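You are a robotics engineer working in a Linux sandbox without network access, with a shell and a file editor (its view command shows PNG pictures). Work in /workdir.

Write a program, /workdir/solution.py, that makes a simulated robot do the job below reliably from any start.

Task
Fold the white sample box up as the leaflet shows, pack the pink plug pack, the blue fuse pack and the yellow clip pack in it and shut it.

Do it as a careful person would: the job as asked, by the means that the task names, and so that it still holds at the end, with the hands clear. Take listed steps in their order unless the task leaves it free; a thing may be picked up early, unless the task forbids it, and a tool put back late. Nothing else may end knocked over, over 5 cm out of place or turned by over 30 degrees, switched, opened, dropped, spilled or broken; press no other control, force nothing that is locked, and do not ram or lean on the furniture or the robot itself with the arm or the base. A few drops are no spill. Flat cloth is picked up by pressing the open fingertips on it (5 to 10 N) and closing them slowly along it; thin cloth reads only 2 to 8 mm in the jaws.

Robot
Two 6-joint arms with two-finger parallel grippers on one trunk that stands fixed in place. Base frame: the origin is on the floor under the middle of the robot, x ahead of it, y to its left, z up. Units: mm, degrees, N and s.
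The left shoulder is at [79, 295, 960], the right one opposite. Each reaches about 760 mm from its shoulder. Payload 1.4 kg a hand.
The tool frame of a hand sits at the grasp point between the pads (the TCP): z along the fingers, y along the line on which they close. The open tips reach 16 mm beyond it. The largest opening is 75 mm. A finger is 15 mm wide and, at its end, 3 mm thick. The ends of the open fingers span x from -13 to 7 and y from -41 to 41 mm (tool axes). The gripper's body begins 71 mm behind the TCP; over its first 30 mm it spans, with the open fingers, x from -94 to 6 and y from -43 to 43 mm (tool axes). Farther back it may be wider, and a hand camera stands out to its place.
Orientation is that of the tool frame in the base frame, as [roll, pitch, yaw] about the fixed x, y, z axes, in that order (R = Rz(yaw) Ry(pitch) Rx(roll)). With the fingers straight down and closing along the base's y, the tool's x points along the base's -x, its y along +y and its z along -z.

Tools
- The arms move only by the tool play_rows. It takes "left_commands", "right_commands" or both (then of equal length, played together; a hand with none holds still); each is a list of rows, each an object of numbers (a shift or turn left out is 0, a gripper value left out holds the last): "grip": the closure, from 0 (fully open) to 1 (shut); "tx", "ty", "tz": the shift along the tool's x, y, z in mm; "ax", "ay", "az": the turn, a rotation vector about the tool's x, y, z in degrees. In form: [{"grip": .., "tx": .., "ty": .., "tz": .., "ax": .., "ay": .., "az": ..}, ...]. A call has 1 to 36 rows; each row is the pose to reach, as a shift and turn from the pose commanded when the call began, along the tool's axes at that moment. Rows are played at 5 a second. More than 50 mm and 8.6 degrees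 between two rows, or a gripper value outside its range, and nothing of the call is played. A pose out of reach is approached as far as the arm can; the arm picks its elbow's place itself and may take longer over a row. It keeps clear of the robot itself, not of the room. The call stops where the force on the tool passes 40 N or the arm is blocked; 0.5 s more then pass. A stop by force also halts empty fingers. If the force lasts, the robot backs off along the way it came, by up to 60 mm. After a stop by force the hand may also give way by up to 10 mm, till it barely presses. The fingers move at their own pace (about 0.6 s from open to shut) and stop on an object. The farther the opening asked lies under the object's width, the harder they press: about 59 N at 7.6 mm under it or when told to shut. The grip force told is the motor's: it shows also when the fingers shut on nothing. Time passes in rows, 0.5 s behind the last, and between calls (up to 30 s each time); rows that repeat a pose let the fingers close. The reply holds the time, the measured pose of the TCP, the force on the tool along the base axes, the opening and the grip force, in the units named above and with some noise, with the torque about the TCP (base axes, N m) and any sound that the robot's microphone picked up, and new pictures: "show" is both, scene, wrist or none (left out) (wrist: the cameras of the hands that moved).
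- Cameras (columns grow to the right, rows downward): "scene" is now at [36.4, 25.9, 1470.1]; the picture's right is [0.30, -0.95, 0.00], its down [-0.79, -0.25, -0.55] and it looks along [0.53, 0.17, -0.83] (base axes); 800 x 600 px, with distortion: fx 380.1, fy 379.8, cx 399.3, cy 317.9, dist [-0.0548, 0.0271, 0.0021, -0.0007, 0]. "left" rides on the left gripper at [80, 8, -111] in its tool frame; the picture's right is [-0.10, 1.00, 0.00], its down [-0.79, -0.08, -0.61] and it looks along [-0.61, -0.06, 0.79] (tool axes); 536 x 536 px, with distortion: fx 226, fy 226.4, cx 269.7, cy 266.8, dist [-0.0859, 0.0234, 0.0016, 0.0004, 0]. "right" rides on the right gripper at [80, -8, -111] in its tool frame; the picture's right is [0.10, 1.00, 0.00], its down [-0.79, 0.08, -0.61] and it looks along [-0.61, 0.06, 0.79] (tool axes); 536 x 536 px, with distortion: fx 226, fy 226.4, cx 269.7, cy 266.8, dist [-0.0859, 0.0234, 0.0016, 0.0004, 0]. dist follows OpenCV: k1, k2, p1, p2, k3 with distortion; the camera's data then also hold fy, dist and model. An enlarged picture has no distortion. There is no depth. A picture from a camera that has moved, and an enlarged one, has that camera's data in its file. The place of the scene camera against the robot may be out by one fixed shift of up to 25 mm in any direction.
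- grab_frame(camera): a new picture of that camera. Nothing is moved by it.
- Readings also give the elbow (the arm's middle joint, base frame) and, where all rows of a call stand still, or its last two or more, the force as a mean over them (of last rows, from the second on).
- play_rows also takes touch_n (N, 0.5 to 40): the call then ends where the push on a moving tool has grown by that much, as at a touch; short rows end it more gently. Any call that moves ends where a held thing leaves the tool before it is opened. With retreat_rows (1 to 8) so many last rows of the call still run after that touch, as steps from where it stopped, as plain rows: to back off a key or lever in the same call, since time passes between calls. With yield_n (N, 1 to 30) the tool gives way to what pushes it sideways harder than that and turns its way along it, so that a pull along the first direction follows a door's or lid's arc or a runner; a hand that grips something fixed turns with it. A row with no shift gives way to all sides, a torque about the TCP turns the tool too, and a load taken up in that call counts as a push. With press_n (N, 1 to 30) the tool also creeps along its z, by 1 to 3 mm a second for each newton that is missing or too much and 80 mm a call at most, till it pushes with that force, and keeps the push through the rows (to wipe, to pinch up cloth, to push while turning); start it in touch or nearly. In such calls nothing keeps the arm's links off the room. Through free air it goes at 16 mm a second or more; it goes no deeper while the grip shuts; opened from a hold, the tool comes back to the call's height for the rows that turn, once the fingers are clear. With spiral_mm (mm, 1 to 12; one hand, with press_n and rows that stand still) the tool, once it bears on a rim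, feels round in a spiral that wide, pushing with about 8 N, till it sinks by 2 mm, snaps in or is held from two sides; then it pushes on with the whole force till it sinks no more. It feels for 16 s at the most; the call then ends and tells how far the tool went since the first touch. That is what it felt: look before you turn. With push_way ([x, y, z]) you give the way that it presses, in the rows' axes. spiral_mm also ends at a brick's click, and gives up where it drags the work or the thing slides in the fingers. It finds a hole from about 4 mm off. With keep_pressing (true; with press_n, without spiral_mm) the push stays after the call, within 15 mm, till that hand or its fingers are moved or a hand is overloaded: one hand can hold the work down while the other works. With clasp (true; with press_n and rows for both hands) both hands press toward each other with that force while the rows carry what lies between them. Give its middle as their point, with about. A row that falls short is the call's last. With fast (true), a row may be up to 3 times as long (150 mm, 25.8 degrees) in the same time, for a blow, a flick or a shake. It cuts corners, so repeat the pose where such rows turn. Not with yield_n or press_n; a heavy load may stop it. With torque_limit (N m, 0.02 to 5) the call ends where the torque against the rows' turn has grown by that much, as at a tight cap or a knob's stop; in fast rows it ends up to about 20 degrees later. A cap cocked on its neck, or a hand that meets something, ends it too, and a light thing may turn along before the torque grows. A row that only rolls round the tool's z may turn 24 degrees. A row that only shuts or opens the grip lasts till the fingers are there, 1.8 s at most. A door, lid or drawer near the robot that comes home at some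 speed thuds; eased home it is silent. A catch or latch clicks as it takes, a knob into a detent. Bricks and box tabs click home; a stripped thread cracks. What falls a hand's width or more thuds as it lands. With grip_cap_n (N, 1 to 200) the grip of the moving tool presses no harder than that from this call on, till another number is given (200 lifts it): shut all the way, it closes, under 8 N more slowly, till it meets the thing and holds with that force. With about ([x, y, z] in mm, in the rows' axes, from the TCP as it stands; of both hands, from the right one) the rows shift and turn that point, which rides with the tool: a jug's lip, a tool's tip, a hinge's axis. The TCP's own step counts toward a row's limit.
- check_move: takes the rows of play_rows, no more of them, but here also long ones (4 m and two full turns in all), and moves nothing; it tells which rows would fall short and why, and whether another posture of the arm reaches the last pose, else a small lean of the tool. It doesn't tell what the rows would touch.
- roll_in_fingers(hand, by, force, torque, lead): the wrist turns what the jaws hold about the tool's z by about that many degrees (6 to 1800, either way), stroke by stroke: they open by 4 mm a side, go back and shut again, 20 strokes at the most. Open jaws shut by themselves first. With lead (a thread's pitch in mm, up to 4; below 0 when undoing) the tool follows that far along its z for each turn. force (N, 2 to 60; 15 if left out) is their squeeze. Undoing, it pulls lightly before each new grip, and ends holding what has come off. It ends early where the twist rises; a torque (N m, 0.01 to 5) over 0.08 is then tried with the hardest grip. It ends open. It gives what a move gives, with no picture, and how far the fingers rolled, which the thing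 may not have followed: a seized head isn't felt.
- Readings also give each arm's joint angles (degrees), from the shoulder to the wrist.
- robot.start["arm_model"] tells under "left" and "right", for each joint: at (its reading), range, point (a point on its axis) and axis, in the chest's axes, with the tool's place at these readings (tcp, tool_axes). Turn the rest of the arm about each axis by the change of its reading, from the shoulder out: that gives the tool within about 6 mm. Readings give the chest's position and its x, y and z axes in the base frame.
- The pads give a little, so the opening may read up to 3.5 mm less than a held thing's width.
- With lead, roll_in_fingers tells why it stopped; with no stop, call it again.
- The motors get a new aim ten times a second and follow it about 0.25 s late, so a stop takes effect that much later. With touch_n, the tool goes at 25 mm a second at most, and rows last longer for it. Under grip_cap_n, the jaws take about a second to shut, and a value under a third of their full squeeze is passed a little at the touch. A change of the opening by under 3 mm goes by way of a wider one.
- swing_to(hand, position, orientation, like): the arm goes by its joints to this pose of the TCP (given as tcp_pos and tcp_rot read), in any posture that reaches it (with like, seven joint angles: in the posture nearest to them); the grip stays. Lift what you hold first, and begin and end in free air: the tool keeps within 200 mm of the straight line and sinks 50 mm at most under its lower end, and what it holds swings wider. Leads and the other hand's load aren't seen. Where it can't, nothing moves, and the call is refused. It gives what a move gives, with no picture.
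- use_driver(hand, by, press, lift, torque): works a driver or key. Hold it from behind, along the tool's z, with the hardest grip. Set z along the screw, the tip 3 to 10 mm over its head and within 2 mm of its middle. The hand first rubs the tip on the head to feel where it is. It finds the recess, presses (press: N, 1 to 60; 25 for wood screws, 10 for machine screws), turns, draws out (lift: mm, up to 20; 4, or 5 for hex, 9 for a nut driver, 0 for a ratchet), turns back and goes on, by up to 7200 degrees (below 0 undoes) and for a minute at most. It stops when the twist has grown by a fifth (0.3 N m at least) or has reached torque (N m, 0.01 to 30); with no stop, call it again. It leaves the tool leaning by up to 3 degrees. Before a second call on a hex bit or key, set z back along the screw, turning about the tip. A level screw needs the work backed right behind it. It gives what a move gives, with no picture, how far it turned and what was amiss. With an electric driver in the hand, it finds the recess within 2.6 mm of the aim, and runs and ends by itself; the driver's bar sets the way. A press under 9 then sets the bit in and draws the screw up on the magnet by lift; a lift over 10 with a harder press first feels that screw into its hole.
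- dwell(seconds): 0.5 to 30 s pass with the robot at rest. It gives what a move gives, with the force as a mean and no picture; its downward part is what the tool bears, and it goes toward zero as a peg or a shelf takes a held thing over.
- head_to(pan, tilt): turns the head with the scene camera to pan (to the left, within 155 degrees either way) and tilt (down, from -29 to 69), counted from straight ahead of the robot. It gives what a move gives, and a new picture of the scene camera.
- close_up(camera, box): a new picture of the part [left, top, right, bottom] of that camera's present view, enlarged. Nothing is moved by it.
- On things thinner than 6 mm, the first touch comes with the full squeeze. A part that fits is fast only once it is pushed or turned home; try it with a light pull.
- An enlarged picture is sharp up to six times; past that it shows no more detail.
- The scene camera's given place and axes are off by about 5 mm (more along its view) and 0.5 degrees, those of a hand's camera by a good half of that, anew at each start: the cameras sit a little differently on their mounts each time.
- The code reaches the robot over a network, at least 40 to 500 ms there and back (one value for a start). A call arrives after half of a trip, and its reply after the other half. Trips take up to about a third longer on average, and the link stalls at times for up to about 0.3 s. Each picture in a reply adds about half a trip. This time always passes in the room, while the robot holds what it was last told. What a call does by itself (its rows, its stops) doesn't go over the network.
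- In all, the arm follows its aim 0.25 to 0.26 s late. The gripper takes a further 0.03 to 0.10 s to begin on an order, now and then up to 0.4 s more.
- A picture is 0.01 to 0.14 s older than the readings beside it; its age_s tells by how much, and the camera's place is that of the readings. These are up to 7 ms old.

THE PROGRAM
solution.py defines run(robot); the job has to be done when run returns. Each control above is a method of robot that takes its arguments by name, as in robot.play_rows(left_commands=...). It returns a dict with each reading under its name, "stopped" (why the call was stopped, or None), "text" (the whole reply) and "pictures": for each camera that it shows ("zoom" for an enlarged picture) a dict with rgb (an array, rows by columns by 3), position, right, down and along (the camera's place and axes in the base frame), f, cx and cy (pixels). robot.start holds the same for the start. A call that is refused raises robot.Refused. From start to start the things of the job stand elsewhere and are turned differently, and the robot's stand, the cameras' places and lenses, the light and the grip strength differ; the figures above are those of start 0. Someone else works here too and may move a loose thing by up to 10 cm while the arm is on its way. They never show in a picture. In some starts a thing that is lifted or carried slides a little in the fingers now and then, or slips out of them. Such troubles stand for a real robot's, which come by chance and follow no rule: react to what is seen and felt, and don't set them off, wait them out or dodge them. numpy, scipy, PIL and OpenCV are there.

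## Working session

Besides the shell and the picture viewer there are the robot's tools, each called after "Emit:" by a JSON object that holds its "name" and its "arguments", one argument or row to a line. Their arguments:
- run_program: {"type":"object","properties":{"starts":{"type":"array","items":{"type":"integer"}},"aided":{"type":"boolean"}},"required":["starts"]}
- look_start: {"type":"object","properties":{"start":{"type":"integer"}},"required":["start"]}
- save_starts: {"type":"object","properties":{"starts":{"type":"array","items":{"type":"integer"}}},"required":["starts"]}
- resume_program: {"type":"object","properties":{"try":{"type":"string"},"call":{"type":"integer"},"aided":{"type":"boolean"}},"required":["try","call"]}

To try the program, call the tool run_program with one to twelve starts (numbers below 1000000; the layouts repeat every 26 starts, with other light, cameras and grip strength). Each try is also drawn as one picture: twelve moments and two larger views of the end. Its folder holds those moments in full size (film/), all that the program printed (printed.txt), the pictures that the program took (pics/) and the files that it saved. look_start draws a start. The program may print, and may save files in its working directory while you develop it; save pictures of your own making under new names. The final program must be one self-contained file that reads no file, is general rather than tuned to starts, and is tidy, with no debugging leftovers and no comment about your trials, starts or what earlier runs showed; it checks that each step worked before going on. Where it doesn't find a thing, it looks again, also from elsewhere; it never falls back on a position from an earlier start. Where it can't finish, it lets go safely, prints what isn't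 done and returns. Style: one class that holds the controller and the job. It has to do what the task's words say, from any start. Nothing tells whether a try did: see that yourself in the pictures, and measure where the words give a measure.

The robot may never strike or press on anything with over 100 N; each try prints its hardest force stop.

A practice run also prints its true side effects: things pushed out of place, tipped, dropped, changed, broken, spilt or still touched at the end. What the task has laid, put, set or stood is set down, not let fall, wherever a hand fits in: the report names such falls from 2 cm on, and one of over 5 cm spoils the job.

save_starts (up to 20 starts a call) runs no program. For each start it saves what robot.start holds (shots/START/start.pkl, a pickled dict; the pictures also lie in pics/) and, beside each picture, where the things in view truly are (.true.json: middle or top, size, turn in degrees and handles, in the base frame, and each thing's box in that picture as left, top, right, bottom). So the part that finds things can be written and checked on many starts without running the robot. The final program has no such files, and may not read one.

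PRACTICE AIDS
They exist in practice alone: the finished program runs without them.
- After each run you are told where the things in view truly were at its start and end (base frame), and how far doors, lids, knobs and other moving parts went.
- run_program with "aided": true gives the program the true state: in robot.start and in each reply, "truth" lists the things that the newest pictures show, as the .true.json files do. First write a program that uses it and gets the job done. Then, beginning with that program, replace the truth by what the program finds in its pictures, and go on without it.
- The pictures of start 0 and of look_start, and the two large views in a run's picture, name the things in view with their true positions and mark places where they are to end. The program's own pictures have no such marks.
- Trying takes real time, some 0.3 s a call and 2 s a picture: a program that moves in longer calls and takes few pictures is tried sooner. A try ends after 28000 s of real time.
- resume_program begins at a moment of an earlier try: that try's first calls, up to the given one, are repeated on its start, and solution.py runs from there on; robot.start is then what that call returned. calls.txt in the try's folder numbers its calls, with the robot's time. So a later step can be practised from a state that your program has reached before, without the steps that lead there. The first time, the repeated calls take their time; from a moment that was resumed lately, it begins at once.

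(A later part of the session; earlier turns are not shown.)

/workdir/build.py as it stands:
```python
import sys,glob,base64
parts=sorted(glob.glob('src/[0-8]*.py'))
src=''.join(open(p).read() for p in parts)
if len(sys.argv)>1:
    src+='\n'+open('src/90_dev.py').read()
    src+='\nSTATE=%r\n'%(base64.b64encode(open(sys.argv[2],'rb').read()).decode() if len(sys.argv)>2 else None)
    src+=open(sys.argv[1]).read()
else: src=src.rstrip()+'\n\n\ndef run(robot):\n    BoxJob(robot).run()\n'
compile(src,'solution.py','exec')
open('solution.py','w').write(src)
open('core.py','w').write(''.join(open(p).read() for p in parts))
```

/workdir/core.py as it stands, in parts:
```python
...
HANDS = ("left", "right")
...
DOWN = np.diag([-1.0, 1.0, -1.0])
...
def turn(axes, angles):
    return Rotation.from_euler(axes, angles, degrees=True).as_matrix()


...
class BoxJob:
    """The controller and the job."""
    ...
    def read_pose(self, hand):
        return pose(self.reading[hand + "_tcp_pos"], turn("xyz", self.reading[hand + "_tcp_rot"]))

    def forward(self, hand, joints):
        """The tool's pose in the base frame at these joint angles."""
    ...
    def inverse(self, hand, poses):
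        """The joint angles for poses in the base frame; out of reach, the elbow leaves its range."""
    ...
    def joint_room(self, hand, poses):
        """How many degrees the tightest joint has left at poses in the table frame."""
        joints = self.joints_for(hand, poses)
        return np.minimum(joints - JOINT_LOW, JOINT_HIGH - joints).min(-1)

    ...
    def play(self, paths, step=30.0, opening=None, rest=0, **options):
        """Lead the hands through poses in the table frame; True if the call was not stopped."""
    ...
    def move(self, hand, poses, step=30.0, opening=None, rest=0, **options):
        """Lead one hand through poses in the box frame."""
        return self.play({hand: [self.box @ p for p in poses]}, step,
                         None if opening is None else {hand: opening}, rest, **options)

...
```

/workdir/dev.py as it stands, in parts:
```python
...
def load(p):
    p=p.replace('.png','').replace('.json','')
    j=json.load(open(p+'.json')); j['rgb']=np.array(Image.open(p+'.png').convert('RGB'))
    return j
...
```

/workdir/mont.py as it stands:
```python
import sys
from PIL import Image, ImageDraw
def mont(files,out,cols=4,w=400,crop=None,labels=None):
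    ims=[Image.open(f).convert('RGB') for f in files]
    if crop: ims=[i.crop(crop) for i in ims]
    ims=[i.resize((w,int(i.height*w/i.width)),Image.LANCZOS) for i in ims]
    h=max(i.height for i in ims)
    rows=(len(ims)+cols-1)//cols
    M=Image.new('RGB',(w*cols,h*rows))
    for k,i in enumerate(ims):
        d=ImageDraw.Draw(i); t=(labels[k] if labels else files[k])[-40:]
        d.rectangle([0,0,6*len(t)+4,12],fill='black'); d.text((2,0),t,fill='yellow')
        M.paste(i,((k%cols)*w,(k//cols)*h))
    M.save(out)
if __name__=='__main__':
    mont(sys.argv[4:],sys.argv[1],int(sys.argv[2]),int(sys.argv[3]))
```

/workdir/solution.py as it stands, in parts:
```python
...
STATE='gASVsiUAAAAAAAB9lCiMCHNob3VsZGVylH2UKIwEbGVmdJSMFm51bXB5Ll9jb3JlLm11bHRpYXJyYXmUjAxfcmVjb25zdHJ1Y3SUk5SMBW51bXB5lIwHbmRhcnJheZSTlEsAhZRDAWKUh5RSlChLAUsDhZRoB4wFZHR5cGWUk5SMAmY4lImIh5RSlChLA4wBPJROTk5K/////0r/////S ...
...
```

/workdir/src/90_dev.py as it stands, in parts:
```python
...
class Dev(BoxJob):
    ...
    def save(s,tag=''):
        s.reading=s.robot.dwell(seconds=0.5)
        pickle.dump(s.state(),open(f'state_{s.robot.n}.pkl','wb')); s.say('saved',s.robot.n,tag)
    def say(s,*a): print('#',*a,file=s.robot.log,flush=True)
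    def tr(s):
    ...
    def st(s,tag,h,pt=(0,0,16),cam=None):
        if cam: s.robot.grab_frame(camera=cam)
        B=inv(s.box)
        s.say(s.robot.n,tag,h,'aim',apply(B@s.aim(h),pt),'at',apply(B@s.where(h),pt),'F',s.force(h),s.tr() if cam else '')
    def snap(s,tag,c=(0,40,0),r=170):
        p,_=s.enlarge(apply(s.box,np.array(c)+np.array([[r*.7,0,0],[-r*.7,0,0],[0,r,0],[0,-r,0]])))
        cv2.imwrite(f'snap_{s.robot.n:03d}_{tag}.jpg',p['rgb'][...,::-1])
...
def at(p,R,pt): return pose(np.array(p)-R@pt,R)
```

Emit:
{"name": "resume_program", "arguments": {
  "try": "runs/005_start7",
  "call": 37,
  "aided": true
}}

```text
start 7: the program ran to its end; ended at 137 s after 70 calls; force stops 0; side effects: sample box is still touched; picture: runs/007_start7/film.png
truly, at the start (base frame, mm): white sample box middle [458.0, 43.0, 751.0], turned -5.0 degrees; pink plug pack middle [357.0, -225.0, 759.0], turned -95.0 degrees; white sample box inside top [458.0, 44.0, 753.0], turned -5.0 degrees; blue fuse pack middle [452.0, -289.0, 759.0], turned 8.0 degrees; yellow clip pack middle [484.0, -187.0, 759.0], turned -68.0 degrees; blue trial plug middle [405.0, -365.0, 794.0], turned -90.0 degrees; white sample box left side middle [365.0, 50.0, 751.0], turned to -0.0 degrees (shut 90.0, open 0.0); white sample box left front ear middle [358.0, -35.0, 751.0], turned to -0.0 degrees (shut 90.0, open 0.0); red trial plug middle [405.0, -430.0, 794.0], turned -90.0 degrees; white sample box left back ear middle [372.0, 133.0, 751.0], turned to 0.0 degrees (shut 90.0, open 0.0); white sample box inner wall middle [447.0, -90.0, 751.0], turned to 0.0 degrees (shut 90.0, open 0.0); white twin adaptor middle [507.0, -400.0, 786.0], turned -90.0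 degrees; white sample box front wall middle [451.0, -40.0, 751.0], turned to -0.0 degrees (shut 90.0, open 0.0); white sample box wall top middle [449.0, -65.0, 751.0], turned to -0.0 degrees (shut 90.0, open 0.0); white sample box back wall middle [465.0, 126.0, 751.0], turned to -0.0 degrees (shut 90.0, open 0.0); white sample box left lid wing middle [389.0, 213.0, 751.0], turned to 0.0 degrees (shut 90.0, open 0.0)
truly, at the end (base frame, mm): white sample box middle [467.0, 38.0, 751.0], turned -3.0 degrees; pink plug pack middle [357.0, -225.0, 759.0], turned -95.0 degrees; white sample box inside top [467.0, 39.0, 753.0], turned -3.0 degrees; blue fuse pack middle [452.0, -289.0, 759.0], turned 8.0 degrees; yellow clip pack middle [484.0, -187.0, 759.0], turned -68.0 degrees; white sample box back wall middle [471.0, 121.0, 752.0], turned to 0.2 degrees (shut 90.0, open 0.0); white sample box left side middle [374.0, 42.0, 752.0], turned to 0.1 degrees (shut 90.0, open 0.0); white sample box left front ear middle [370.0, -43.0, 752.0], turned to 0.1 degrees (shut 90.0, open 0.0); white sample box right back ear middle [564.0, 116.0, 752.0], turned to 0.1 degrees (shut 90.0, open 0.0); white sample box right side middle [560.0, 33.0, 752.0], turned to 0.1 degrees (shut 90.0, open 0.0); white sample box left back ear middle [378.0, 125.0, 752.0], turned to 0.1 degrees (shut 90.0, open 0.0); white sample box lid middle [475.0, 199.0, 752.0], turned to -0.2 degrees (shut 90.0, open 0.0); white sample box front wall middle [463.0, -45.0, 752.0], turned to 0.2 degrees (shut 90.0, open 0.0); white sample box right lid wing middle [558.0, 197.0, 752.0], turned to -0.0 degrees (shut 90.0, open 0.0); white sample box left lid wing middle [392.0, 206.0, 752.0], turned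 to -0.0 degrees (shut 90.0, open 0.0); white sample box wall top middle [462.0, -70.0, 752.0], turned to 0.0 degrees (shut 90.0, open 0.0)
truly, parts that move: white sample box left side turns from 90 (shut) to 0 (open) degrees: -0 at the start, -0 to 0.4 on the way, 0.1 at the end; white sample box left front ear turns from 90 (shut) to 0 (open) degrees: -0 at the start, -0 to 0.1 on the way, 0.1 at the end; white sample box left back ear turns from 90 (shut) to 0 (open) degrees: 0 at the start, 0 to 0.1 on the way, 0.1 at the end; white sample box inner wall turns from 90 (shut) to 0 (open) degrees: 0 at the start, 0 to 0 on the way, 0 at the end; white sample box front wall turns from 90 (shut) to 0 (open) degrees: -0 at the start, -0 to 0.2 on the way, 0.2 at the end; white sample box wall top turns from 90 (shut) to 0 (open) degrees: -0 at the start, -0 to -0 on the way, 0 at the end; white sample box back wall turns from 90 (shut) to 0 (open) degrees: -0 at the start, -0 to 0.2 on the way, 0.2 at the end; white sample box left lid wing turns from 90 (shut) to 0 (open) degrees: 0 at the start, 0 to 0 on the way, -0 at the end
```

```bash
cd /workdir; ./lg; d=$(ls -d runs/* | tail -1); rm pics/m.png; python3 mont.py pics/m.png 4 400 $d/pics/*zoom.png
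```

```text
/workdir/runs/007_start7
# 39 press left aim [  0.  40. -35.] at [ 4.7 38.6  2.8] F [-5.   5.1 14.1] 
# saved 40 held
# room 47.69207380287838
# 42 down right aim [-124.  -20.  -12.] at [-121.5  -19.1    1.5] F [-3.4 -2.5  6. ] 
# 44 push right aim [-108.  -20.  -12.] at [-112.   -12.7    1.7] F [-4.6 -1.2  5.4]  | box [459.0, 42.0, 751.0] -5.0 tilt 0
# 46 push right aim [-100.  -20.  -12.] at [-109.5  -12.8    1.1] F [-10.   -4.9   9. ]  | box [459.0, 41.0, 751.0] -5.0 tilt 0
# 48 push right aim [-92. -20. -12.] at [-107.1  -13.3    1.2] F [-11.9  -4.    9.8]  | box [461.0, 41.0, 751.0] -5.0 tilt 0
# 51 lift right aim [-92. -20.  -0.] at [-106.5  -13.1    2.2] F [-8.3 -1.   4.5]  | box [462.0, 41.0, 751.0] -5.0 tilt 0
# 53 lift right aim [-92. -20.   5.] at [-106.5  -13.3    2.6] F [-6.4 -0.2  2.7]  | box [462.0, 41.0, 751.0] -5.0 tilt 0
# 55 lift right aim [-92. -20.  10.] at [-105.2  -14.2    3.1] F [-4.4  1.  -0.1]  | box [464.0, 40.0, 751.0] -4.0 tilt 0
# 57 lift right aim [-92. -20.  15.] at [-102.3  -17.3    5.8] F [-2.6  0.4 -1.2]  | box [466.0, 39.0, 751.0] -3.0 tilt 0
# 59 lift right aim [-92. -20.  25.] at [-94.1 -17.8  21.5] F [ 0.4  0.6 -1. ]  | box [466.0, 39.0, 751.0] -3.0 tilt 0
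# 62 off right aim [-135.  -20.   25.] at [-134.5  -18.7   22.4] F [ 0.6  0.3 -0.9]  | box [466.0, 39.0, 751.0] -3.0 tilt 0
# room 59.37566372246583
# 64 down right aim [-124.  -20.   -8.] at [-123.9  -19.     0.7] F [-1.3 -1.3  4.4] 
# 66 push right aim [-108.  -20.   -8.] at [-112.7  -18.5    0.5] F [-3.3 -1.9  4.4]  | box [466.0, 39.0, 751.0] -3.0 tilt 0
# 68 push right aim [-100.  -20.   -8.] at [-103.9  -15.     0.7] F [-4.  -1.2  5.1]  | box [466.0, 39.0, 751.0] -3.0 tilt 0
# 70 push right aim [-92. -20.  -8.] at [-103.1   -8.7    0.4] F [-5.5 -0.6  5.9]  | box [466.0, 39.0, 751.0] -3.0 tilt 0
# 73 lift right aim [-92. -20.   0.] at [-102.9   -9.8    1.3] F [-3.4  0.4  2.2]  | box [466.0, 39.0, 751.0] -3.0 tilt 0
# 75 lift right aim [-92. -20.   5.] at [-102.7  -15.6    1.9] F [-2.5  0.2  0.8]  | box [466.0, 39.0, 751.0] -3.0 tilt 0
# 77 lift right aim [-92. -20.  10.] at [-102.7  -19.9    2.1] F [-0.9  0.6 -0.8]  | box [466.0, 39.0, 751.0] -3.0 tilt 0
# 79 lift right aim [-92. -20.  15.] at [-97.2 -20.9   9.6] F [-0.1  0.3 -0.7]  | box [466.0, 39.0, 751.0] -3.0 tilt 0
# 81 lift right aim [-92. -20.  25.] at [-94.2 -20.8  21.1] F [ 0.4  0.1 -0.6]  | box [466.0, 39.0, 751.0] -3.0 tilt 0
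# 84 off right aim [-135.  -20.   25.] at [-134.2  -19.8   22.8] F [ 0.6  1.3 -0.6]  | box [467.0, 38.0, 751.0] -3.0 tilt 0
# room 69.58445120189201
# 86 down right aim [-124.  -20.   -6.] at [-122.9  -18.3   -0.2] F [-0.8 -0.9  4.1] 
# 88 push right aim [-108.  -20.   -6.] at [-120.   -20.3   -0.5] F [-4.4 -2.5  2.7]  | box [467.0, 38.0, 751.0] -3.0 tilt 0
# 90 push right aim [-100.  -20.   -6.] at [-119.5  -21.7   -0.7] F [-6.9 -2.6  4.2]  | box [467.0, 38.0, 751.0] -3.0 tilt 0
# 92 push right aim [-92. -20.  -6.] at [-119.1  -23.2   -0.8] F [-8.9 -4.   4.7]  | box [467.0, 38.0, 751.0] -3.0 tilt 0
# 95 lift right aim [-92. -20.  -0.] at [-119.2  -23.3   -0.1] F [-7.1 -2.2  1. ]  | box [467.0, 38.0, 751.0] -3.0 tilt 0
# 97 lift right aim [-92. -20.   5.] at [-118.9  -24.1    0.7] F [-6.4 -0.5  0.3]  | box [467.0, 38.0, 751.0] -3.0 tilt 0
# 99 lift right aim [-92. -20.  10.] at [-119.5  -24.7    1.9] F [-4.4  1.5 -2.1]  | box [467.0, 38.0, 751.0] -3.0 tilt 0
# 101 lift right aim [-92. -20.  15.] at [-119.7  -26.     4.1] F [-4.9  0.1 -2.9]  | box [467.0, 38.0, 751.0] -3.0 tilt 0
# 103 lift right aim [-92. -20.  25.] at [-120.3  -28.4    8.4] F [-3.9  1.1 -3.1]  | box [467.0, 38.0, 751.0] -3.0 tilt 0
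# 106 off right aim [-135.  -20.   25.] at [-134.3  -20.7   21.9] F [ 1.   1.1 -0.7]  | box [467.0, 38.0, 751.0] -3.0 tilt 0
# saved 107 
```

View /workdir/pics/m.png

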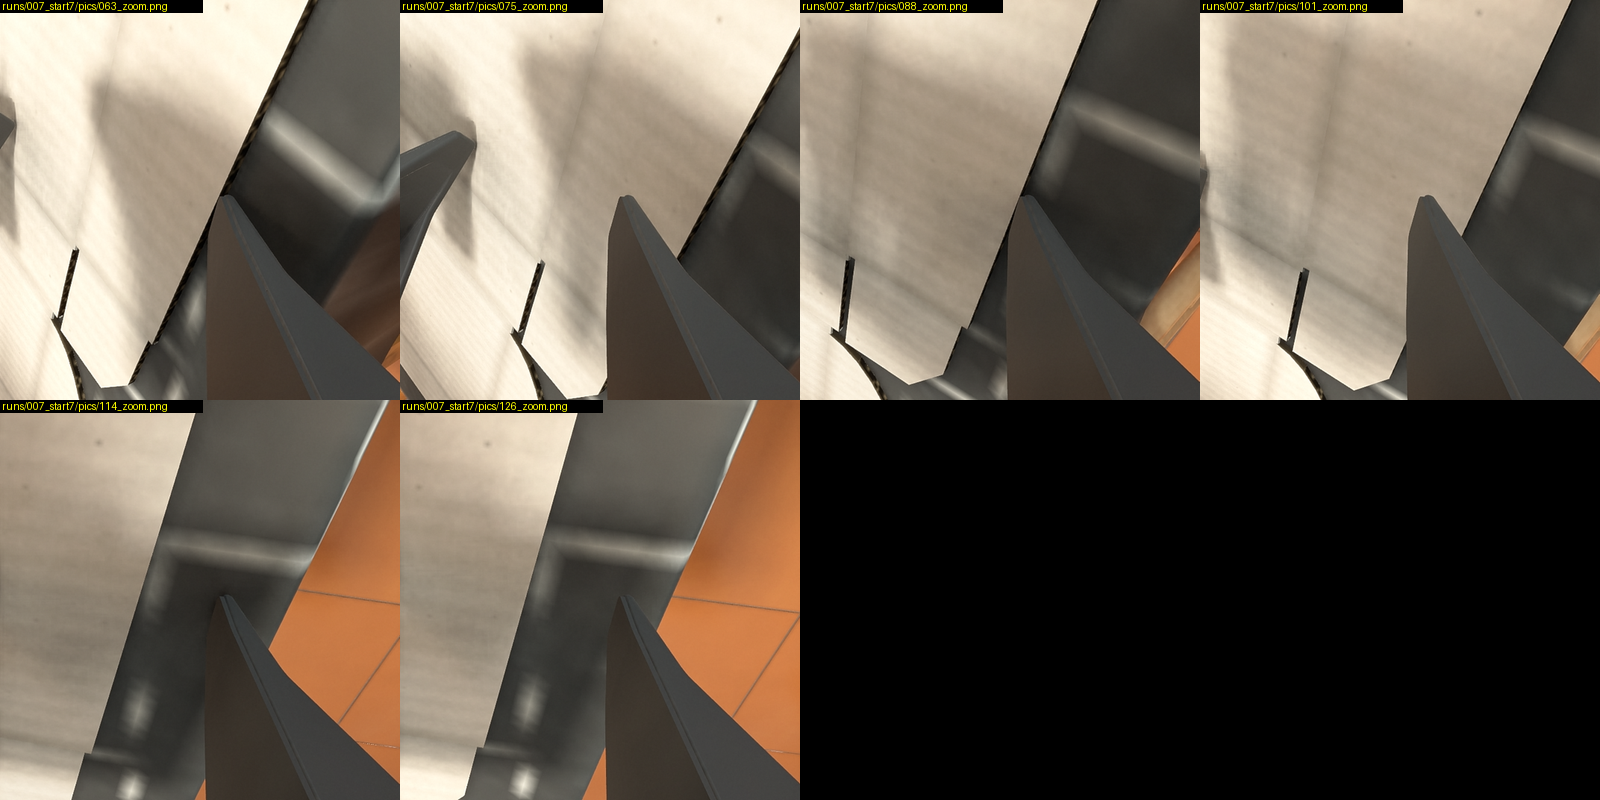

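```bash
cd /workdir; python3 - <<'E'
s=open('src/90_dev.py').read()
s=s.replace("    def say(s,*a)","""    def play(s,*a,**k):
        r=super().play(*a,**k)
        s.robot.calls.append((s.robot.n,dict(s.command),{k:v for k,v in s.reading.items() if k not in('pictures','truth','text')}))
        pickle.dump(s.robot.calls,open('calls.pkl','wb')); return r
    def say(s,*a)""")
open('src/90_dev.py','w').write(s)
E
cat > exp/e6.py <<'E'
def run(robot):
    j=Dev(robot,STATE)
    for lean,ly,dz in ((30,0,-5),):
        R=turn('y',-lean)@turn('x',ly+20)@turn('z',90)@DOWN
        w=60; pt=(6,w/2,16); y=-20
        j.move('right',[at([-124,y,50],R,pt),at([-124,y,10],R,pt)],opening=w)
        j.move('right',[at([-124,y,dz],R,pt)],step=3,rest=2); j.st('down','right',pt)
        j.move('right',[at([-110,y,dz],R,pt)],step=3,rest=2); j.st('push','right',pt)
        j.move('right',[at([-100,y,dz-3],R,pt),at([-90,y,dz-5],R,pt),at([-85,y,10],R,pt),at([-80,y,30],R,pt)],step=30,rest=2); j.st('lift','right',pt,'right')
        j.move('right',[at([-135,y,25],R,pt),at([-170,y,25],R,pt)],step=10,rest=2); j.st('off','right',pt,'right')
    ptl=(6,0,16)
    RL=turn('x',-40)@turn('z',-90)@DOWN
    j.move('left',[at([0,40,-15],RL,ptl),at([-30,40,-15],RL,ptl)],step=6,rest=2); j.st('drag','left',ptl,'right')
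    j.move('right',[at([-210,y,25],R,pt)],step=10,rest=2)
    j.move('left',[at([-65,40,-15],RL,ptl)],step=6,rest=2); j.st('drag','left',ptl,'right')
    j.move('left',[at([-62,40,-35],RL,ptl)],step=6,rest=2); j.st('drag','left',ptl,'right')
    j.snap('a')
    j.save()
    R=turn('y',-75)@turn('x',20)@turn('z',90)@DOWN; pt=(6,0,16)
    j.say(j.joint_room('right',at([-200,y,-15],R,pt)))
    j.move('right',[at([-200,y,25],R,pt),at([-200,y,-15],R,pt),at([-163,y,-15],R,pt)],step=10,rest=2,opening=0); j.st('under','right',pt,'right')
    for z in (-8,-3,2,7,12,18,25,32):
        j.move('right',[at([-163,y,z],R,pt)],step=3,rest=4); j.st('lift','right',pt,'right')
    j.snap('b')
    j.save()
E
python3 build.py exp/e6.py runs/007_start7/state_40.pkl
```

```text
(no output)
```

Emit:
{"name": "resume_program", "arguments": {
  "try": "runs/007_start7",
  "call": 40,
  "aided": true
}}

```text
start 7: the program ran to its end; ended at 103 s after 36 calls; force stops 0; side effects: sample box is still touched; picture: runs/008_start7/film.png
truly, at the start (base frame, mm): white sample box middle [458.0, 43.0, 751.0], turned -5.0 degrees; pink plug pack middle [357.0, -225.0, 759.0], turned -95.0 degrees; white sample box inside top [458.0, 44.0, 753.0], turned -5.0 degrees; blue fuse pack middle [452.0, -289.0, 759.0], turned 8.0 degrees; yellow clip pack middle [484.0, -187.0, 759.0], turned -68.0 degrees; blue trial plug middle [405.0, -365.0, 794.0], turned -90.0 degrees; white sample box left side middle [365.0, 50.0, 751.0], turned to -0.0 degrees (shut 90.0, open 0.0); white sample box left front ear middle [358.0, -35.0, 751.0], turned to -0.0 degrees (shut 90.0, open 0.0); red trial plug middle [405.0, -430.0, 794.0], turned -90.0 degrees; white sample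 box left back ear middle [372.0, 133.0, 751.0], turned to 0.0 degrees (shut 90.0, open 0.0); white sample box inner wall middle [447.0, -90.0, 751.0], turned to 0.0 degrees (shut 90.0, open 0.0); white twin adaptor middle [507.0, -400.0, 786.0], turned -90.0 degrees; white sample box front wall middle [451.0, -40.0, 751.0], turned to -0.0 degrees (shut 90.0, open 0.0); white sample box wall top middle [449.0, -65.0, 751.0], turned to -0.0 degrees (shut 90.0, open 0.0); white sample box back wall middle [465.0, 126.0, 751.0], turned to -0.0 degrees (shut 90.0, open 0.0); white sample box left lid wing middle [389.0, 213.0, 751.0], turned to 0.0 degrees (shut 90.0, open 0.0)
truly, at the end (base frame, mm): white sample box middle [456.0, 40.0, 751.0], turned -3.0 degrees; pink plug pack middle [357.0, -225.0, 759.0], turned -95.0 degrees; white sample box inside top [456.0, 41.0, 753.0], turned -3.0 degrees; blue fuse pack middle [452.0, -289.0, 759.0], turned 8.0 degrees; yellow clip pack middle [484.0, -187.0, 759.0], turned -68.0 degrees; white sample box back wall middle [461.0, 123.0, 751.0], turned to 0.1 degrees (shut 90.0, open 0.0); white sample box left back ear middle [368.0, 128.0, 752.0], turned to 0.2 degrees (shut 90.0, open 0.0); white sample box left side middle [363.0, 45.0, 752.0], turned to 0.2 degrees (shut 90.0, open 0.0); white sample box lid middle [465.0, 201.0, 752.0], turned to -0.1 degrees (shut 90.0, open 0.0); white sample box right back ear middle [553.0, 117.0, 752.0], turned to 0.1 degrees (shut 90.0, open 0.0); white sample box right side middle [549.0, 34.0, 752.0], turned to 0.1 degrees (shut 90.0, open 0.0); white sample box left front ear middle [358.0, -40.0, 752.0], turned to -0.0 degrees (shut 90.0, open 0.0); white sample box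 front wall middle [451.0, -43.0, 752.0], turned to 0.1 degrees (shut 90.0, open 0.0); white sample box left lid wing middle [383.0, 208.0, 752.0], turned to 0.0 degrees (shut 90.0, open 0.0); white sample box wall top middle [450.0, -68.0, 752.0], turned to -0.0 degrees (shut 90.0, open 0.0); white sample box right lid wing middle [548.0, 198.0, 752.0], turned to 0.0 degrees (shut 90.0, open 0.0)
truly, parts that move: white sample box left side turns from 90 (shut) to 0 (open) degrees: -0 at the start, -0 to 0.2 on the way, 0.2 at the end; white sample box left front ear turns from 90 (shut) to 0 (open) degrees: -0 at the start, -0 to -0 on the way, -0 at the end; white sample box left back ear turns from 90 (shut) to 0 (open) degrees: 0 at the start, 0 to 0.2 on the way, 0.2 at the end; white sample box inner wall turns from 90 (shut) to 0 (open) degrees: 0 at the start, 0 to 0 on the way, -0 at the end; white sample box front wall turns from 90 (shut) to 0 (open) degrees: -0 at the start, -0 to 0.2 on the way, 0.1 at the end; white sample box wall top turns from 90 (shut) to 0 (open) degrees: -0 at the start, -0 to -0 on the way, -0 at the end; white sample box back wall turns from 90 (shut) to 0 (open) degrees: -0 at the start, -0 to 0.2 on the way, 0.1 at the end; white sample box left lid wing turns from 90 (shut) to 0 (open) degrees: 0 at the start, 0 to 0 on the way, 0 at the end
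```

```bash
cd /workdir; ./lg; d=$(ls -d runs/* | tail -1); rm pics/m.png; python3 mont.py pics/m.png 3 500 $d/snap* $(ls $d/pics/*right.png | tail -1)
```

```text
/workdir/runs/008_start7
# 42 down right aim [-124.  -20.   -5.] at [-125.1  -20.5    0.3] F [-1.8 -1.7  4.5] 
# 43 push right aim [-110.  -20.   -5.] at [-116.2  -22.3    0.6] F [-2.6 -1.9  3.7] 
# 45 lift right aim [-80. -20.  30.] at [-88.9 -24.4  21.3] F [-1.  -0.1 -1.6]  | box [464.0, 40.0, 751.0] -3.0 tilt 0
# 47 off right aim [-170.  -20.   25.] at [-169.1  -19.3   24.3] F [ 0.2  1.1 -0.6]  | box [464.0, 40.0, 751.0] -3.0 tilt 0
# 49 drag left aim [-30.  40. -15.] at [ 2.4 34.8  7.5] F [3.5 0.7 3.9]  | box [463.0, 40.0, 751.0] -3.0 tilt 0
# 52 drag left aim [-65.  40. -15.] at [-30.5  32.2   7.8] F [3.5 0.1 3.6]  | box [456.0, 40.0, 751.0] -3.0 tilt 0
# 54 drag left aim [-62.  40. -35.] at [-29.9  32.5   5.9] F [-1.5  6.  15.1]  | box [456.0, 40.0, 751.0] -3.0 tilt 0
# saved 56 
# 22.790120662017216
57 play_rows 91.5 [([-0.3, 6.2, 14.6], 74.9), ([-0.2, 0.3, 0.4], 0.0)] ["right hand out of reach, approached as far as the arm can: row 1 (row 1: the arm would meet the robot's body; short by 5.0 mm and 4.0 degrees)"] 
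# 58 under right aim [-185.   -20.4   39.8] at [-185.   -20.4   39.8] F [-0.2  0.3  0.4]  | box [456.0, 40.0, 751.0] -3.0 tilt 0
59 play_rows 93.5 [([-0.1, 4.8, 15.1], 74.9), ([0.5, 0.5, 0.7], 0.0)] ["right hand out of reach, approached as far as the arm can: row 5 (row 5: the arm would meet the robot's body; short by 5.0 mm and 3.0 degrees)"] 
# 60 lift right aim [-179.3  -18.6   32.4] at [-179.3  -18.6   32.4] F [0.5 0.5 0.7]  | box [456.0, 40.0, 751.0] -3.0 tilt 0
61 play_rows 94.6 [([-0.9, 4.8, 14.2], 74.9), ([-0.6, 0.1, 0.0], 0.0)] ["right hand out of reach, approached as far as the arm can: row 1 (row 1: the arm would meet the robot's body; short by 3.0 mm and 2.0 degrees)"] 
# 62 lift right aim [-179.3  -18.6   32.4] at [-179.3  -18.6   32.4] F [-0.6  0.1  0. ]  | box [456.0, 40.0, 751.0] -3.0 tilt 0
63 play_rows 95.7 [([-0.4, 4.8, 13.7], 74.9), ([-0.2, 0.1, 1.0], 0.0)] ["right hand out of reach, approached as far as the arm can: row 1 (row 1: the arm would meet the robot's body; short by 4.0 mm and 3.0 degrees)"] 
# 64 lift right aim [-179.3  -18.7   32.4] at [-179.3  -18.7   32.4] F [-0.2  0.1  1. ]  | box [456.0, 40.0, 751.0] -3.0 tilt 0
65 play_rows 96.8 [([-0.9, 4.7, 13.6], 74.9), ([-0.1, 0.3, 0.8], 0.0)] ["right hand out of reach, approached as far as the arm can: row 1 (row 1: the arm would meet the robot's body; short by 4.0 mm and 3.0 degrees)"] 
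# 66 lift right aim [-179.4  -18.7   32.3] at [-179.4  -18.7   32.3] F [-0.1  0.3  0.8]  | box [456.0, 40.0, 751.0] -3.0 tilt 0
67 play_rows 97.9 [([-0.5, 4.1, 15.0], 74.9), ([-0.1, 0.4, -0.2], 0.0)] ["right hand out of reach, approached as far as the arm can: row 1 (row 1: the arm would meet the robot's body; short by 4.0 mm and 3.0 degrees)"] 
# 68 lift right aim [-179.4  -18.7   32.3] at [-179.4  -18.7   32.3] F [-0.1  0.4 -0.2]  | box [456.0, 40.0, 751.0] -3.0 tilt 0
69 play_rows 99.1 [([-1.1, 4.9, 15.0], 74.9), ([-0.2, 0.6, 0.8], 0.0)] ["right hand out of reach, approached as far as the arm can: row 1 (row 1: the arm would meet the robot's body; short by 3.0 mm and 4.0 degrees)"] 
# 70 lift right aim [-179.4  -18.7   32.2] at [-179.4  -18.7   32.2] F [-0.2  0.6  0.8]  | box [456.0, 40.0, 751.0] -3.0 tilt 0
71 play_rows 100.2 [([-0.2, 4.9, 14.3], 74.9), ([0.7, -1.2, 0.5], 0.0)] ["right hand out of reach, approached as far as the arm can: row 1 (row 1: the arm would meet the robot's body; short by 3.0 mm and 5.0 degrees)"] 
# 72 lift right aim [-179.5  -18.8   32.2] at [-179.5  -18.8   32.2] F [ 0.8 -1.1  0.5]  | box [456.0, 40.0, 751.0] -3.0 tilt 0
73 play_rows 101.3 [([-0.2, 4.8, 14.1], 74.9), ([0.4, 0.3, -0.2], 0.0)] ["right hand out of reach, approached as far as the arm can: row 1 (row 1: the arm would meet the robot's body; short by 3.0 mm and 6.0 degrees)"] 
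# 74 lift right aim [-179.5  -18.8   32.2] at [-179.5  -18.8   32.2] F [ 0.4  0.3 -0.2]  | box [456.0, 40.0, 751.0] -3.0 tilt 0
# saved 76 
```

View /workdir/pics/m.png

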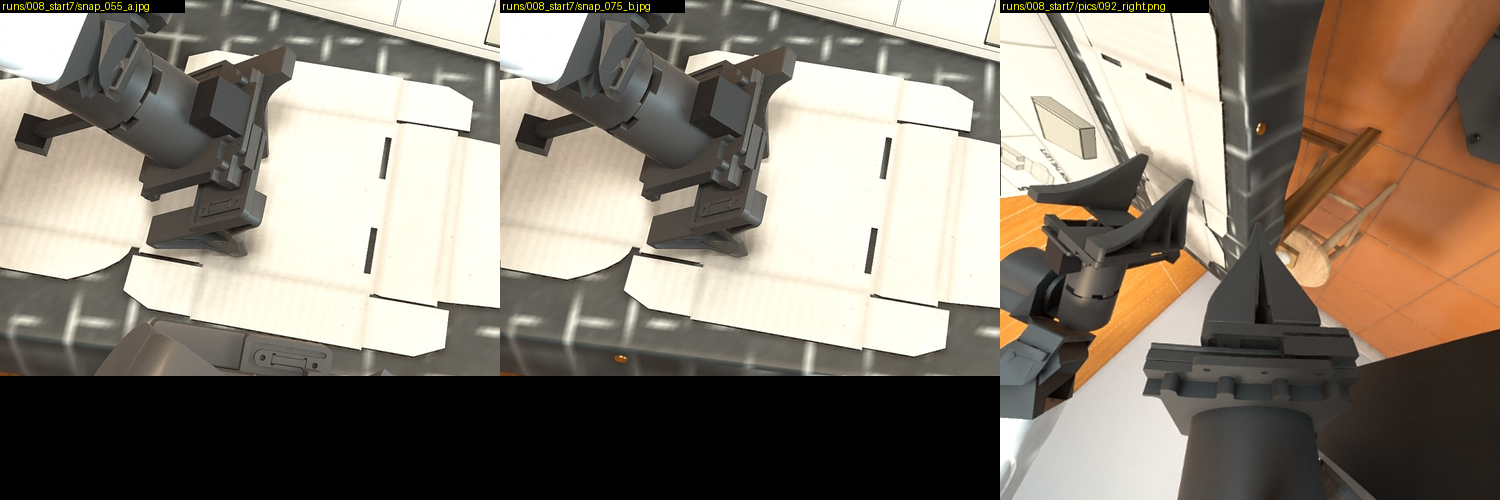

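```bash
cd /workdir
cat > exp/e7.py <<'E'
def run(robot):
    j=Dev(robot,STATE)
    h='left'
    for name,R,pt in (('vert',turn('z',-30)@DOWN,(0,0,16)),('back',turn('x',-20)@turn('z',75)@DOWN,(-5,0,16)),('front',turn('x',-30)@turn('z',-90)@DOWN,(6,0,16)),('side',turn('x',-30)@DOWN,(0,0,16))):
        x=-50
        j.say(name,j.joint_room(h,at([x,60,0],R,pt)))
        if j.joint_room(h,at([x,60,0],R,pt))<3: continue
        j.move(h,[at([x,60,40],R,pt),at([x,60,8],R,pt)],opening=0)
        j.move(h,[at([x,60,-20],R,pt)],step=6,rest=3); j.st('press',h,pt,h)
        for xx in (x+25,x+40,x-10,x-25):
            j.move(h,[at([xx,60,-20],R,pt)],step=5,rest=2); j.st('drag',h,pt,h)
        j.move(h,[at([x,60,0],R,pt),at([x,60,40],R,pt)])
E
python3 build.py exp/e7.py runs/005_start7/state_37.pkl
```

```text
(no output)
```

Emit:
{"name": "resume_program", "arguments": {
  "try": "runs/005_start7",
  "call": 37,
  "aided": true
}}

```text
start 7: the program ran to its end; ended at 130 s after 48 calls; force stops 0; side effects: none; picture: runs/009_start7/film.png
truly, at the start (base frame, mm): white sample box middle [458.0, 43.0, 751.0], turned -5.0 degrees; pink plug pack middle [357.0, -225.0, 759.0], turned -95.0 degrees; white sample box inside top [458.0, 44.0, 753.0], turned -5.0 degrees; blue fuse pack middle [452.0, -289.0, 759.0], turned 8.0 degrees; yellow clip pack middle [484.0, -187.0, 759.0], turned -68.0 degrees; blue trial plug middle [405.0, -365.0, 794.0], turned -90.0 degrees; white sample box left side middle [365.0, 50.0, 751.0], turned to -0.0 degrees (shut 90.0, open 0.0); white sample box left front ear middle [358.0, -35.0, 751.0], turned to -0.0 degrees (shut 90.0, open 0.0); red trial plug middle [405.0, -430.0, 794.0], turned -90.0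 degrees; white sample box left back ear middle [372.0, 133.0, 751.0], turned to 0.0 degrees (shut 90.0, open 0.0); white sample box inner wall middle [447.0, -90.0, 751.0], turned to 0.0 degrees (shut 90.0, open 0.0); white twin adaptor middle [507.0, -400.0, 786.0], turned -90.0 degrees; white sample box front wall middle [451.0, -40.0, 751.0], turned to -0.0 degrees (shut 90.0, open 0.0); white sample box wall top middle [449.0, -65.0, 751.0], turned to -0.0 degrees (shut 90.0, open 0.0); white sample box back wall middle [465.0, 126.0, 751.0], turned to -0.0 degrees (shut 90.0, open 0.0); white sample box left lid wing middle [389.0, 213.0, 751.0], turned to 0.0 degrees (shut 90.0, open 0.0)
truly, at the end (base frame, mm): white sample box middle [462.0, 39.0, 751.0], turned -5.0 degrees; pink plug pack middle [357.0, -225.0, 759.0], turned -95.0 degrees; white sample box inside top [462.0, 41.0, 753.0], turned -5.0 degrees; blue fuse pack middle [452.0, -289.0, 759.0], turned 8.0 degrees; yellow clip pack middle [484.0, -187.0, 759.0], turned -68.0 degrees; white sample box left back ear middle [376.0, 129.0, 752.0], turned to 0.2 degrees (shut 90.0, open 0.0); white sample box back wall middle [469.0, 122.0, 752.0], turned to 0.0 degrees (shut 90.0, open 0.0); white sample box left side middle [369.0, 46.0, 752.0], turned to 0.2 degrees (shut 90.0, open 0.0); white sample box left lid wing middle [393.0, 209.0, 752.0], turned to 0.0 degrees (shut 90.0, open 0.0); white sample box lid middle [475.0, 200.0, 752.0], turned to -0.0 degrees (shut 90.0, open 0.0); white sample box right back ear middle [561.0, 114.0, 752.0], turned to 0.2 degrees (shut 90.0, open 0.0); white sample box left front ear middle [363.0, -39.0, 752.0], turned to -0.0 degrees (shut 90.0, open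 0.0); white sample box front wall middle [456.0, -44.0, 752.0], turned to -0.0 degrees (shut 90.0, open 0.0); white sample box right side middle [555.0, 31.0, 752.0], turned to 0.1 degrees (shut 90.0, open 0.0); white sample box right lid wing middle [558.0, 195.0, 752.0], turned to -0.0 degrees (shut 90.0, open 0.0); white sample box lid flap middle [481.0, 273.0, 752.0], turned to -0.0 degrees (shut 90.0, open 0.0)
truly, parts that move: white sample box left side turns from 90 (shut) to 0 (open) degrees: -0 at the start, -0 to 0.2 on the way, 0.2 at the end; white sample box left front ear turns from 90 (shut) to 0 (open) degrees: -0 at the start, -0 to -0 on the way, -0 at the end; white sample box left back ear turns from 90 (shut) to 0 (open) degrees: 0 at the start, 0 to 0.2 on the way, 0.2 at the end; white sample box inner wall turns from 90 (shut) to 0 (open) degrees: 0 at the start, 0 to 0 on the way, 0 at the end; white sample box front wall turns from 90 (shut) to 0 (open) degrees: -0 at the start, -0 to -0 on the way, -0 at the end; white sample box wall top turns from 90 (shut) to 0 (open) degrees: -0 at the start, -0 to -0 on the way, 0 at the end; white sample box back wall turns from 90 (shut) to 0 (open) degrees: -0 at the start, -0 to 0.1 on the way, 0 at the end; white sample box left lid wing turns from 90 (shut) to 0 (open) degrees: 0 at the start, 0 to 0 on the way, 0 at the end
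```

```bash
cd /workdir; ./lg; cat > stiff.py <<'E'
import pickle,glob,sys
from core import *
np.set_printoptions(precision=2,suppress=True,linewidth=200)
j=BoxJob.__new__(BoxJob); j.__dict__.update(pickle.load(open('runs/005_start7/state_37.pkl','rb')))
A=[]
for f in sys.argv[1:]:
  for n,cmd,r in pickle.load(open(f,'rb')):
    j.reading=r
    for h in HANDS:
        P=j.read_pose(h); q=j.inverse(h,P); qc=j.inverse(h,cmd[h])
        Ps=j.forward(h,q+np.eye(6)*.01)
        Jv=(Ps[:,:3,3]-P[:3,3])/np.radians(.01)/1000; Jw=Rotation.from_matrix(Ps[:,:3,:3]@P[:3,:3].T).as_rotvec()/np.radians(.01)
        tau=Jv@r[h+'_wrist_force']+Jw@r[h+'_torque']
        A.append((np.radians(q-qc),tau))
A=np.array(A)
for k in range(6):
    x,y=A[:,0,k],A[:,1,k]; K=x@y/(x@x); print(k,'K',K,'res',np.std(y-K*x),'tau',np.std(y))
E
python3 stiff.py runs/009*/calls.pkl
```

```text
/workdir/runs/009_start7
# vert 34.38276574711497
# 40 press left aim [-50.  60. -20.] at [-49.1  58.5   3.1] F [-1.   0.8  8.5]  | box [458.0, 43.0, 751.0] -5.0 tilt 0
# 42 drag left aim [-25.  60. -20.] at [-46.7  60.3   3.3] F [-4.7  0.3  8.9]  | box [458.0, 43.0, 751.0] -5.0 tilt 0
# 44 drag left aim [-10.  60. -20.] at [-44.3  60.4   3.5] F [-6.6  0.3  8.2]  | box [458.0, 43.0, 751.0] -5.0 tilt 0
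# 46 drag left aim [-60.  60. -20.] at [-47.7  58.2   3.3] F [ 2.3 -0.2  9.6]  | box [458.0, 43.0, 751.0] -5.0 tilt 0
# 48 drag left aim [-75.  60. -20.] at [-48.6  58.1   3.2] F [3.6 0.4 9.8]  | box [458.0, 43.0, 751.0] -5.0 tilt 0
# back 32.87921382563732
# 52 press left aim [-50.  60. -20.] at [-50.3  58.    3. ] F [-2.3  3.8  9.8]  | box [458.0, 42.0, 751.0] -5.0 tilt 0
# 54 drag left aim [-25.  60. -20.] at [-45.7  56.5   2.9] F [-5.8  2.   9.2]  | box [459.0, 42.0, 751.0] -5.0 tilt 0
# 56 drag left aim [-10.  60. -20.] at [-32.9  53.2   3.1] F [-5.9  1.1  8.9]  | box [461.0, 41.0, 751.0] -5.0 tilt 0
# 58 drag left aim [-60.  60. -20.] at [-34.3  52.1   3. ] F [2.1 1.6 6.1]  | box [461.0, 41.0, 751.0] -5.0 tilt 0
# 60 drag left aim [-75.  60. -20.] at [-36.9  51.9   3.2] F [3.9 0.6 4. ]  | box [461.0, 41.0, 751.0] -5.0 tilt 0
# front 47.335648718628946
# 64 press left aim [-50.  60. -20.] at [-47.7  59.7   2.4] F [-3.1  2.9 11.9]  | box [459.0, 42.0, 751.0] -5.0 tilt 0
# 66 drag left aim [-25.  60. -20.] at [-46.1  60.7   2.6] F [-6.1  2.8 12.9]  | box [459.0, 42.0, 751.0] -5.0 tilt 0
# 68 drag left aim [-10.  60. -20.] at [-20.7  58.9   2.7] F [-5.   3.  10.3]  | box [462.0, 40.0, 751.0] -5.0 tilt 0
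# 70 drag left aim [-60.  60. -20.] at [-30.3  58.7   2.4] F [1.3 2.8 8.1]  | box [462.0, 40.0, 751.0] -5.0 tilt 0
# 72 drag left aim [-75.  60. -20.] at [-44.7  58.5   2.2] F [1.5 2.6 8.4]  | box [462.0, 40.0, 751.0] -5.0 tilt 0
# side 50.58260068378802
# 76 press left aim [-50.  60. -20.] at [-49.9  57.6   3.6] F [-2.5  2.5  7.9]  | box [462.0, 40.0, 751.0] -5.0 tilt 0
# 78 drag left aim [-25.  60. -20.] at [-45.5  57.7   3.6] F [-5.3  3.3  9.2]  | box [462.0, 40.0, 751.0] -5.0 tilt 0
# 80 drag left aim [-10.  60. -20.] at [-35.   56.9   3.8] F [-5.5  3.5  9.6]  | box [463.0, 39.0, 751.0] -5.0 tilt 0
# 82 drag left aim [-60.  60. -20.] at [-37.   56.9   3.6] F [2.9 2.7 7.9]  | box [463.0, 39.0, 751.0] -5.0 tilt 0
# 84 drag left aim [-75.  60. -20.] at [-39.8  56.5   3.6] F [3.9 2.8 7.4]  | box [463.0, 39.0, 751.0] -5.0 tilt 0
0 K 62.379475453651466 res 0.29451430843543414 tau 0.5323222746902668
1 K 63.63342369296013 res 0.6994859435854262 tau 1.5051993130826933
2 K 40.495511017696195 res 0.38691233425673016 tau 0.8622478617132089
3 K 12.619598933931085 res 0.14936036971799296 tau 0.6174141545795292
4 K 10.515636296750461 res 0.13213318448612127 tau 0.2482780524976618
5 K 10.478460690486202 res 0.04577164910633041 tau 0.09645050866295152
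```

```bash
cd /workdir; cat > exp/e8.py <<'E'
def run(robot):
    j=Dev(robot,STATE)
    h='right'
    for lean in (8,):
        R=turn('x',lean)@DOWN
        w=60; pt=(0,-w/2,16); dz=-4
        j.say('room',j.joint_room(h,at([0,-160,0],R,pt)))
        j.move(h,[at([0,-160,50],R,pt),at([0,-160,10],R,pt)],opening=w)
        j.move(h,[at([0,-160,dz],R,pt)],step=3,rest=2); j.st('down',h,pt)
        for y in (-150,-140,-130):
            j.move(h,[at([0,y,dz],R,pt)],step=3,rest=2); j.st('push',h,pt,h)
        j.robot.close_up(camera=h,box=[160,180,290,310])
        for z in (0,5,10,15,25,35):
            j.move(h,[at([0,y,z],R,pt)],step=5,rest=2); j.st('lift',h,pt,h)
            if z==10: j.robot.close_up(camera=h,box=[160,180,290,310])
        j.robot.close_up(camera=h,box=[160,180,290,310])
    j.st('hold','left')
    j.save()
E
python3 build.py exp/e8.py runs/007_start7/state_40.pkl
```

```text
(no output)
```

Emit:
{"name": "resume_program", "arguments": {
  "try": "runs/007_start7",
  "call": 40,
  "aided": true
}}

```text
start 7: the program ran to its end; ended at 89 s after 24 calls; force stops 0; side effects: sample box is still touched; picture: runs/010_start7/film.png
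truly, at the start (base frame, mm): white sample box middle [458.0, 43.0, 751.0], turned -5.0 degrees; pink plug pack middle [357.0, -225.0, 759.0], turned -95.0 degrees; white sample box inside top [458.0, 44.0, 753.0], turned -5.0 degrees; blue fuse pack middle [452.0, -289.0, 759.0], turned 8.0 degrees; yellow clip pack middle [484.0, -187.0, 759.0], turned -68.0 degrees; blue trial plug middle [405.0, -365.0, 794.0], turned -90.0 degrees; white sample box left side middle [365.0, 50.0, 751.0], turned to -0.0 degrees (shut 90.0, open 0.0); white sample box left front ear middle [358.0, -35.0, 751.0], turned to -0.0 degrees (shut 90.0, open 0.0); red trial plug middle [405.0, -430.0, 794.0], turned -90.0 degrees; white sample box left back ear middle [372.0, 133.0, 751.0], turned to 0.0 degrees (shut 90.0, open 0.0); white sample box inner wall middle [447.0, -90.0, 751.0], turned to 0.0 degrees (shut 90.0, open 0.0); white twin adaptor middle [507.0, -400.0, 786.0], turned -90.0 degrees; white sample box front wall middle [451.0, -40.0, 751.0], turned to -0.0 degrees (shut 90.0, open 0.0); white sample box wall top middle [449.0, -65.0, 751.0], turned to -0.0 degrees (shut 90.0, open 0.0); white sample box back wall middle [465.0, 126.0, 751.0], turned to -0.0 degrees (shut 90.0, open 0.0); white sample box left lid wing middle [389.0, 213.0, 751.0], turned to 0.0 degrees (shut 90.0, open 0.0)
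truly, at the end (base frame, mm): white sample box middle [459.0, 42.0, 751.0], turned -5.0 degrees; pink plug pack middle [357.0, -225.0, 759.0], turned -95.0 degrees; white sample box inside top [459.0, 43.0, 753.0], turned -5.0 degrees; blue fuse pack middle [452.0, -289.0, 759.0], turned 8.0 degrees; yellow clip pack middle [484.0, -187.0, 759.0], turned -68.0 degrees; white sample box back wall middle [466.0, 125.0, 751.0], turned to 0.1 degrees (shut 90.0, open 0.0); white sample box wall top middle [450.0, -66.0, 752.0], turned to 0.9 degrees (shut 90.0, open 0.0); white sample box front wall middle [452.0, -41.0, 751.0], turned to -0.0 degrees (shut 90.0, open 0.0); white sample box inner wall middle [447.0, -91.0, 752.0], turned to 1.1 degrees (shut 90.0, open 0.0); white sample box right back ear middle [558.0, 116.0, 752.0], turned to 0.1 degrees (shut 90.0, open 0.0); white sample box right side middle [552.0, 34.0, 752.0], turned to 0.1 degrees (shut 90.0, open 0.0); white sample box right front ear middle [544.0, -51.0, 752.0], turned to -0.0 degrees (shut 90.0, open 0.0); white sample box left front ear middle [359.0, -36.0, 752.0], turned to -0.0 degrees (shut 90.0, open 0.0); white sample box left back ear middle [373.0, 132.0, 752.0], turned to 0.1 degrees (shut 90.0, open 0.0); white sample box left side middle [366.0, 49.0, 752.0], turned to 0.1 degrees (shut 90.0, open 0.0); white sample box lid middle [472.0, 202.0, 752.0], turned to -0.0 degrees (shut 90.0, open 0.0)
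truly, parts that move: white sample box left side turns from 90 (shut) to 0 (open) degrees: -0 at the start, -0 to 0.1 on the way, 0.1 at the end; white sample box left front ear turns from 90 (shut) to 0 (open) degrees: -0 at the start, -0 to -0 on the way, -0 at the end; white sample box left back ear turns from 90 (shut) to 0 (open) degrees: 0 at the start, 0 to 0.1 on the way, 0.1 at the end; white sample box inner wall turns from 90 (shut) to 0 (open) degrees: 0 at the start, 0 to 1.1 on the way, 1.1 at the end; white sample box front wall turns from 90 (shut) to 0 (open) degrees: -0 at the start, -0 to 3.4 on the way, -0 at the end; white sample box wall top turns from 90 (shut) to 0 (open) degrees: -0 at the start, -0 to 1.3 on the way, 0.9 at the end; white sample box back wall turns from 90 (shut) to 0 (open) degrees: -0 at the start, -0 to 0.1 on the way, 0.1 at the end; white sample box left lid wing turns from 90 (shut) to 0 (open) degrees: 0 at the start, 0 to 0 on the way, -0 at the end
```

```bash
cd /workdir; ./lg; d=$(ls -d runs/* | tail -1); rm pics/m.png; python3 mont.py pics/m.png 3 450 $d/pics/*zoom.png
```

```text
/workdir/runs/010_start7
# room 47.5611097757357
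# 42 down right aim [  -0. -160.   -4.] at [   1.9 -161.     0.8] F [-0.5 -0.3  3. ] 
# 44 push right aim [   0. -150.   -4.] at [   1.2 -157.6    1. ] F [-1.3 -1.8  1.8]  | box [458.0, 42.0, 751.0] -5.0 tilt 0
# 46 push right aim [  -0. -140.   -4.] at [   1.4 -150.3    1. ] F [-0.3 -2.2  1.6]  | box [458.0, 42.0, 751.0] -5.0 tilt 0
# 48 push right aim [  -0. -130.   -4.] at [   1.4 -149.5    1. ] F [-2.  -4.6  1.7]  | box [459.0, 42.0, 751.0] -5.0 tilt 0
# 51 lift right aim [   0. -130.   -0.] at [   1.4 -149.4    1.2] F [ 0.5 -3.9  0.6]  | box [459.0, 42.0, 751.0] -5.0 tilt 0
# 53 lift right aim [   0. -130.    5.] at [   1.5 -149.4    3.3] F [-0.3 -4.3 -0.5] front=1 | box [459.0, 42.0, 751.0] -5.0 tilt 0
# 55 lift right aim [  -0. -130.   10.] at [   1.6 -149.6    5.4] F [ 1.9 -2.7 -0.7] front=2 | box [459.0, 42.0, 751.0] -5.0 tilt 0
# 58 lift right aim [   0. -130.   15.] at [   1.7 -149.8    9. ] F [ 1.2 -2.5 -1.1] inner=1 rim=1 front=3 | box [459.0, 42.0, 751.0] -5.0 tilt 0
# 60 lift right aim [  -0. -130.   25.] at [  -4.1 -135.8   19.9] F [-0.6 -0.4 -0.3] rim=1 inner=1 | box [459.0, 42.0, 751.0] -5.0 tilt 0
# 62 lift right aim [  -0. -130.   35.] at [   0.2 -132.8   30. ] F [-0.2  0.1 -0.5] rim=1 inner=1 | box [459.0, 42.0, 751.0] -5.0 tilt 0
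# 63 hold left aim [  0.   35.4 -31.1] at [ 5.5 33.6  6.9] F [-3.8  4.7 13.8] 
# saved 64 
```

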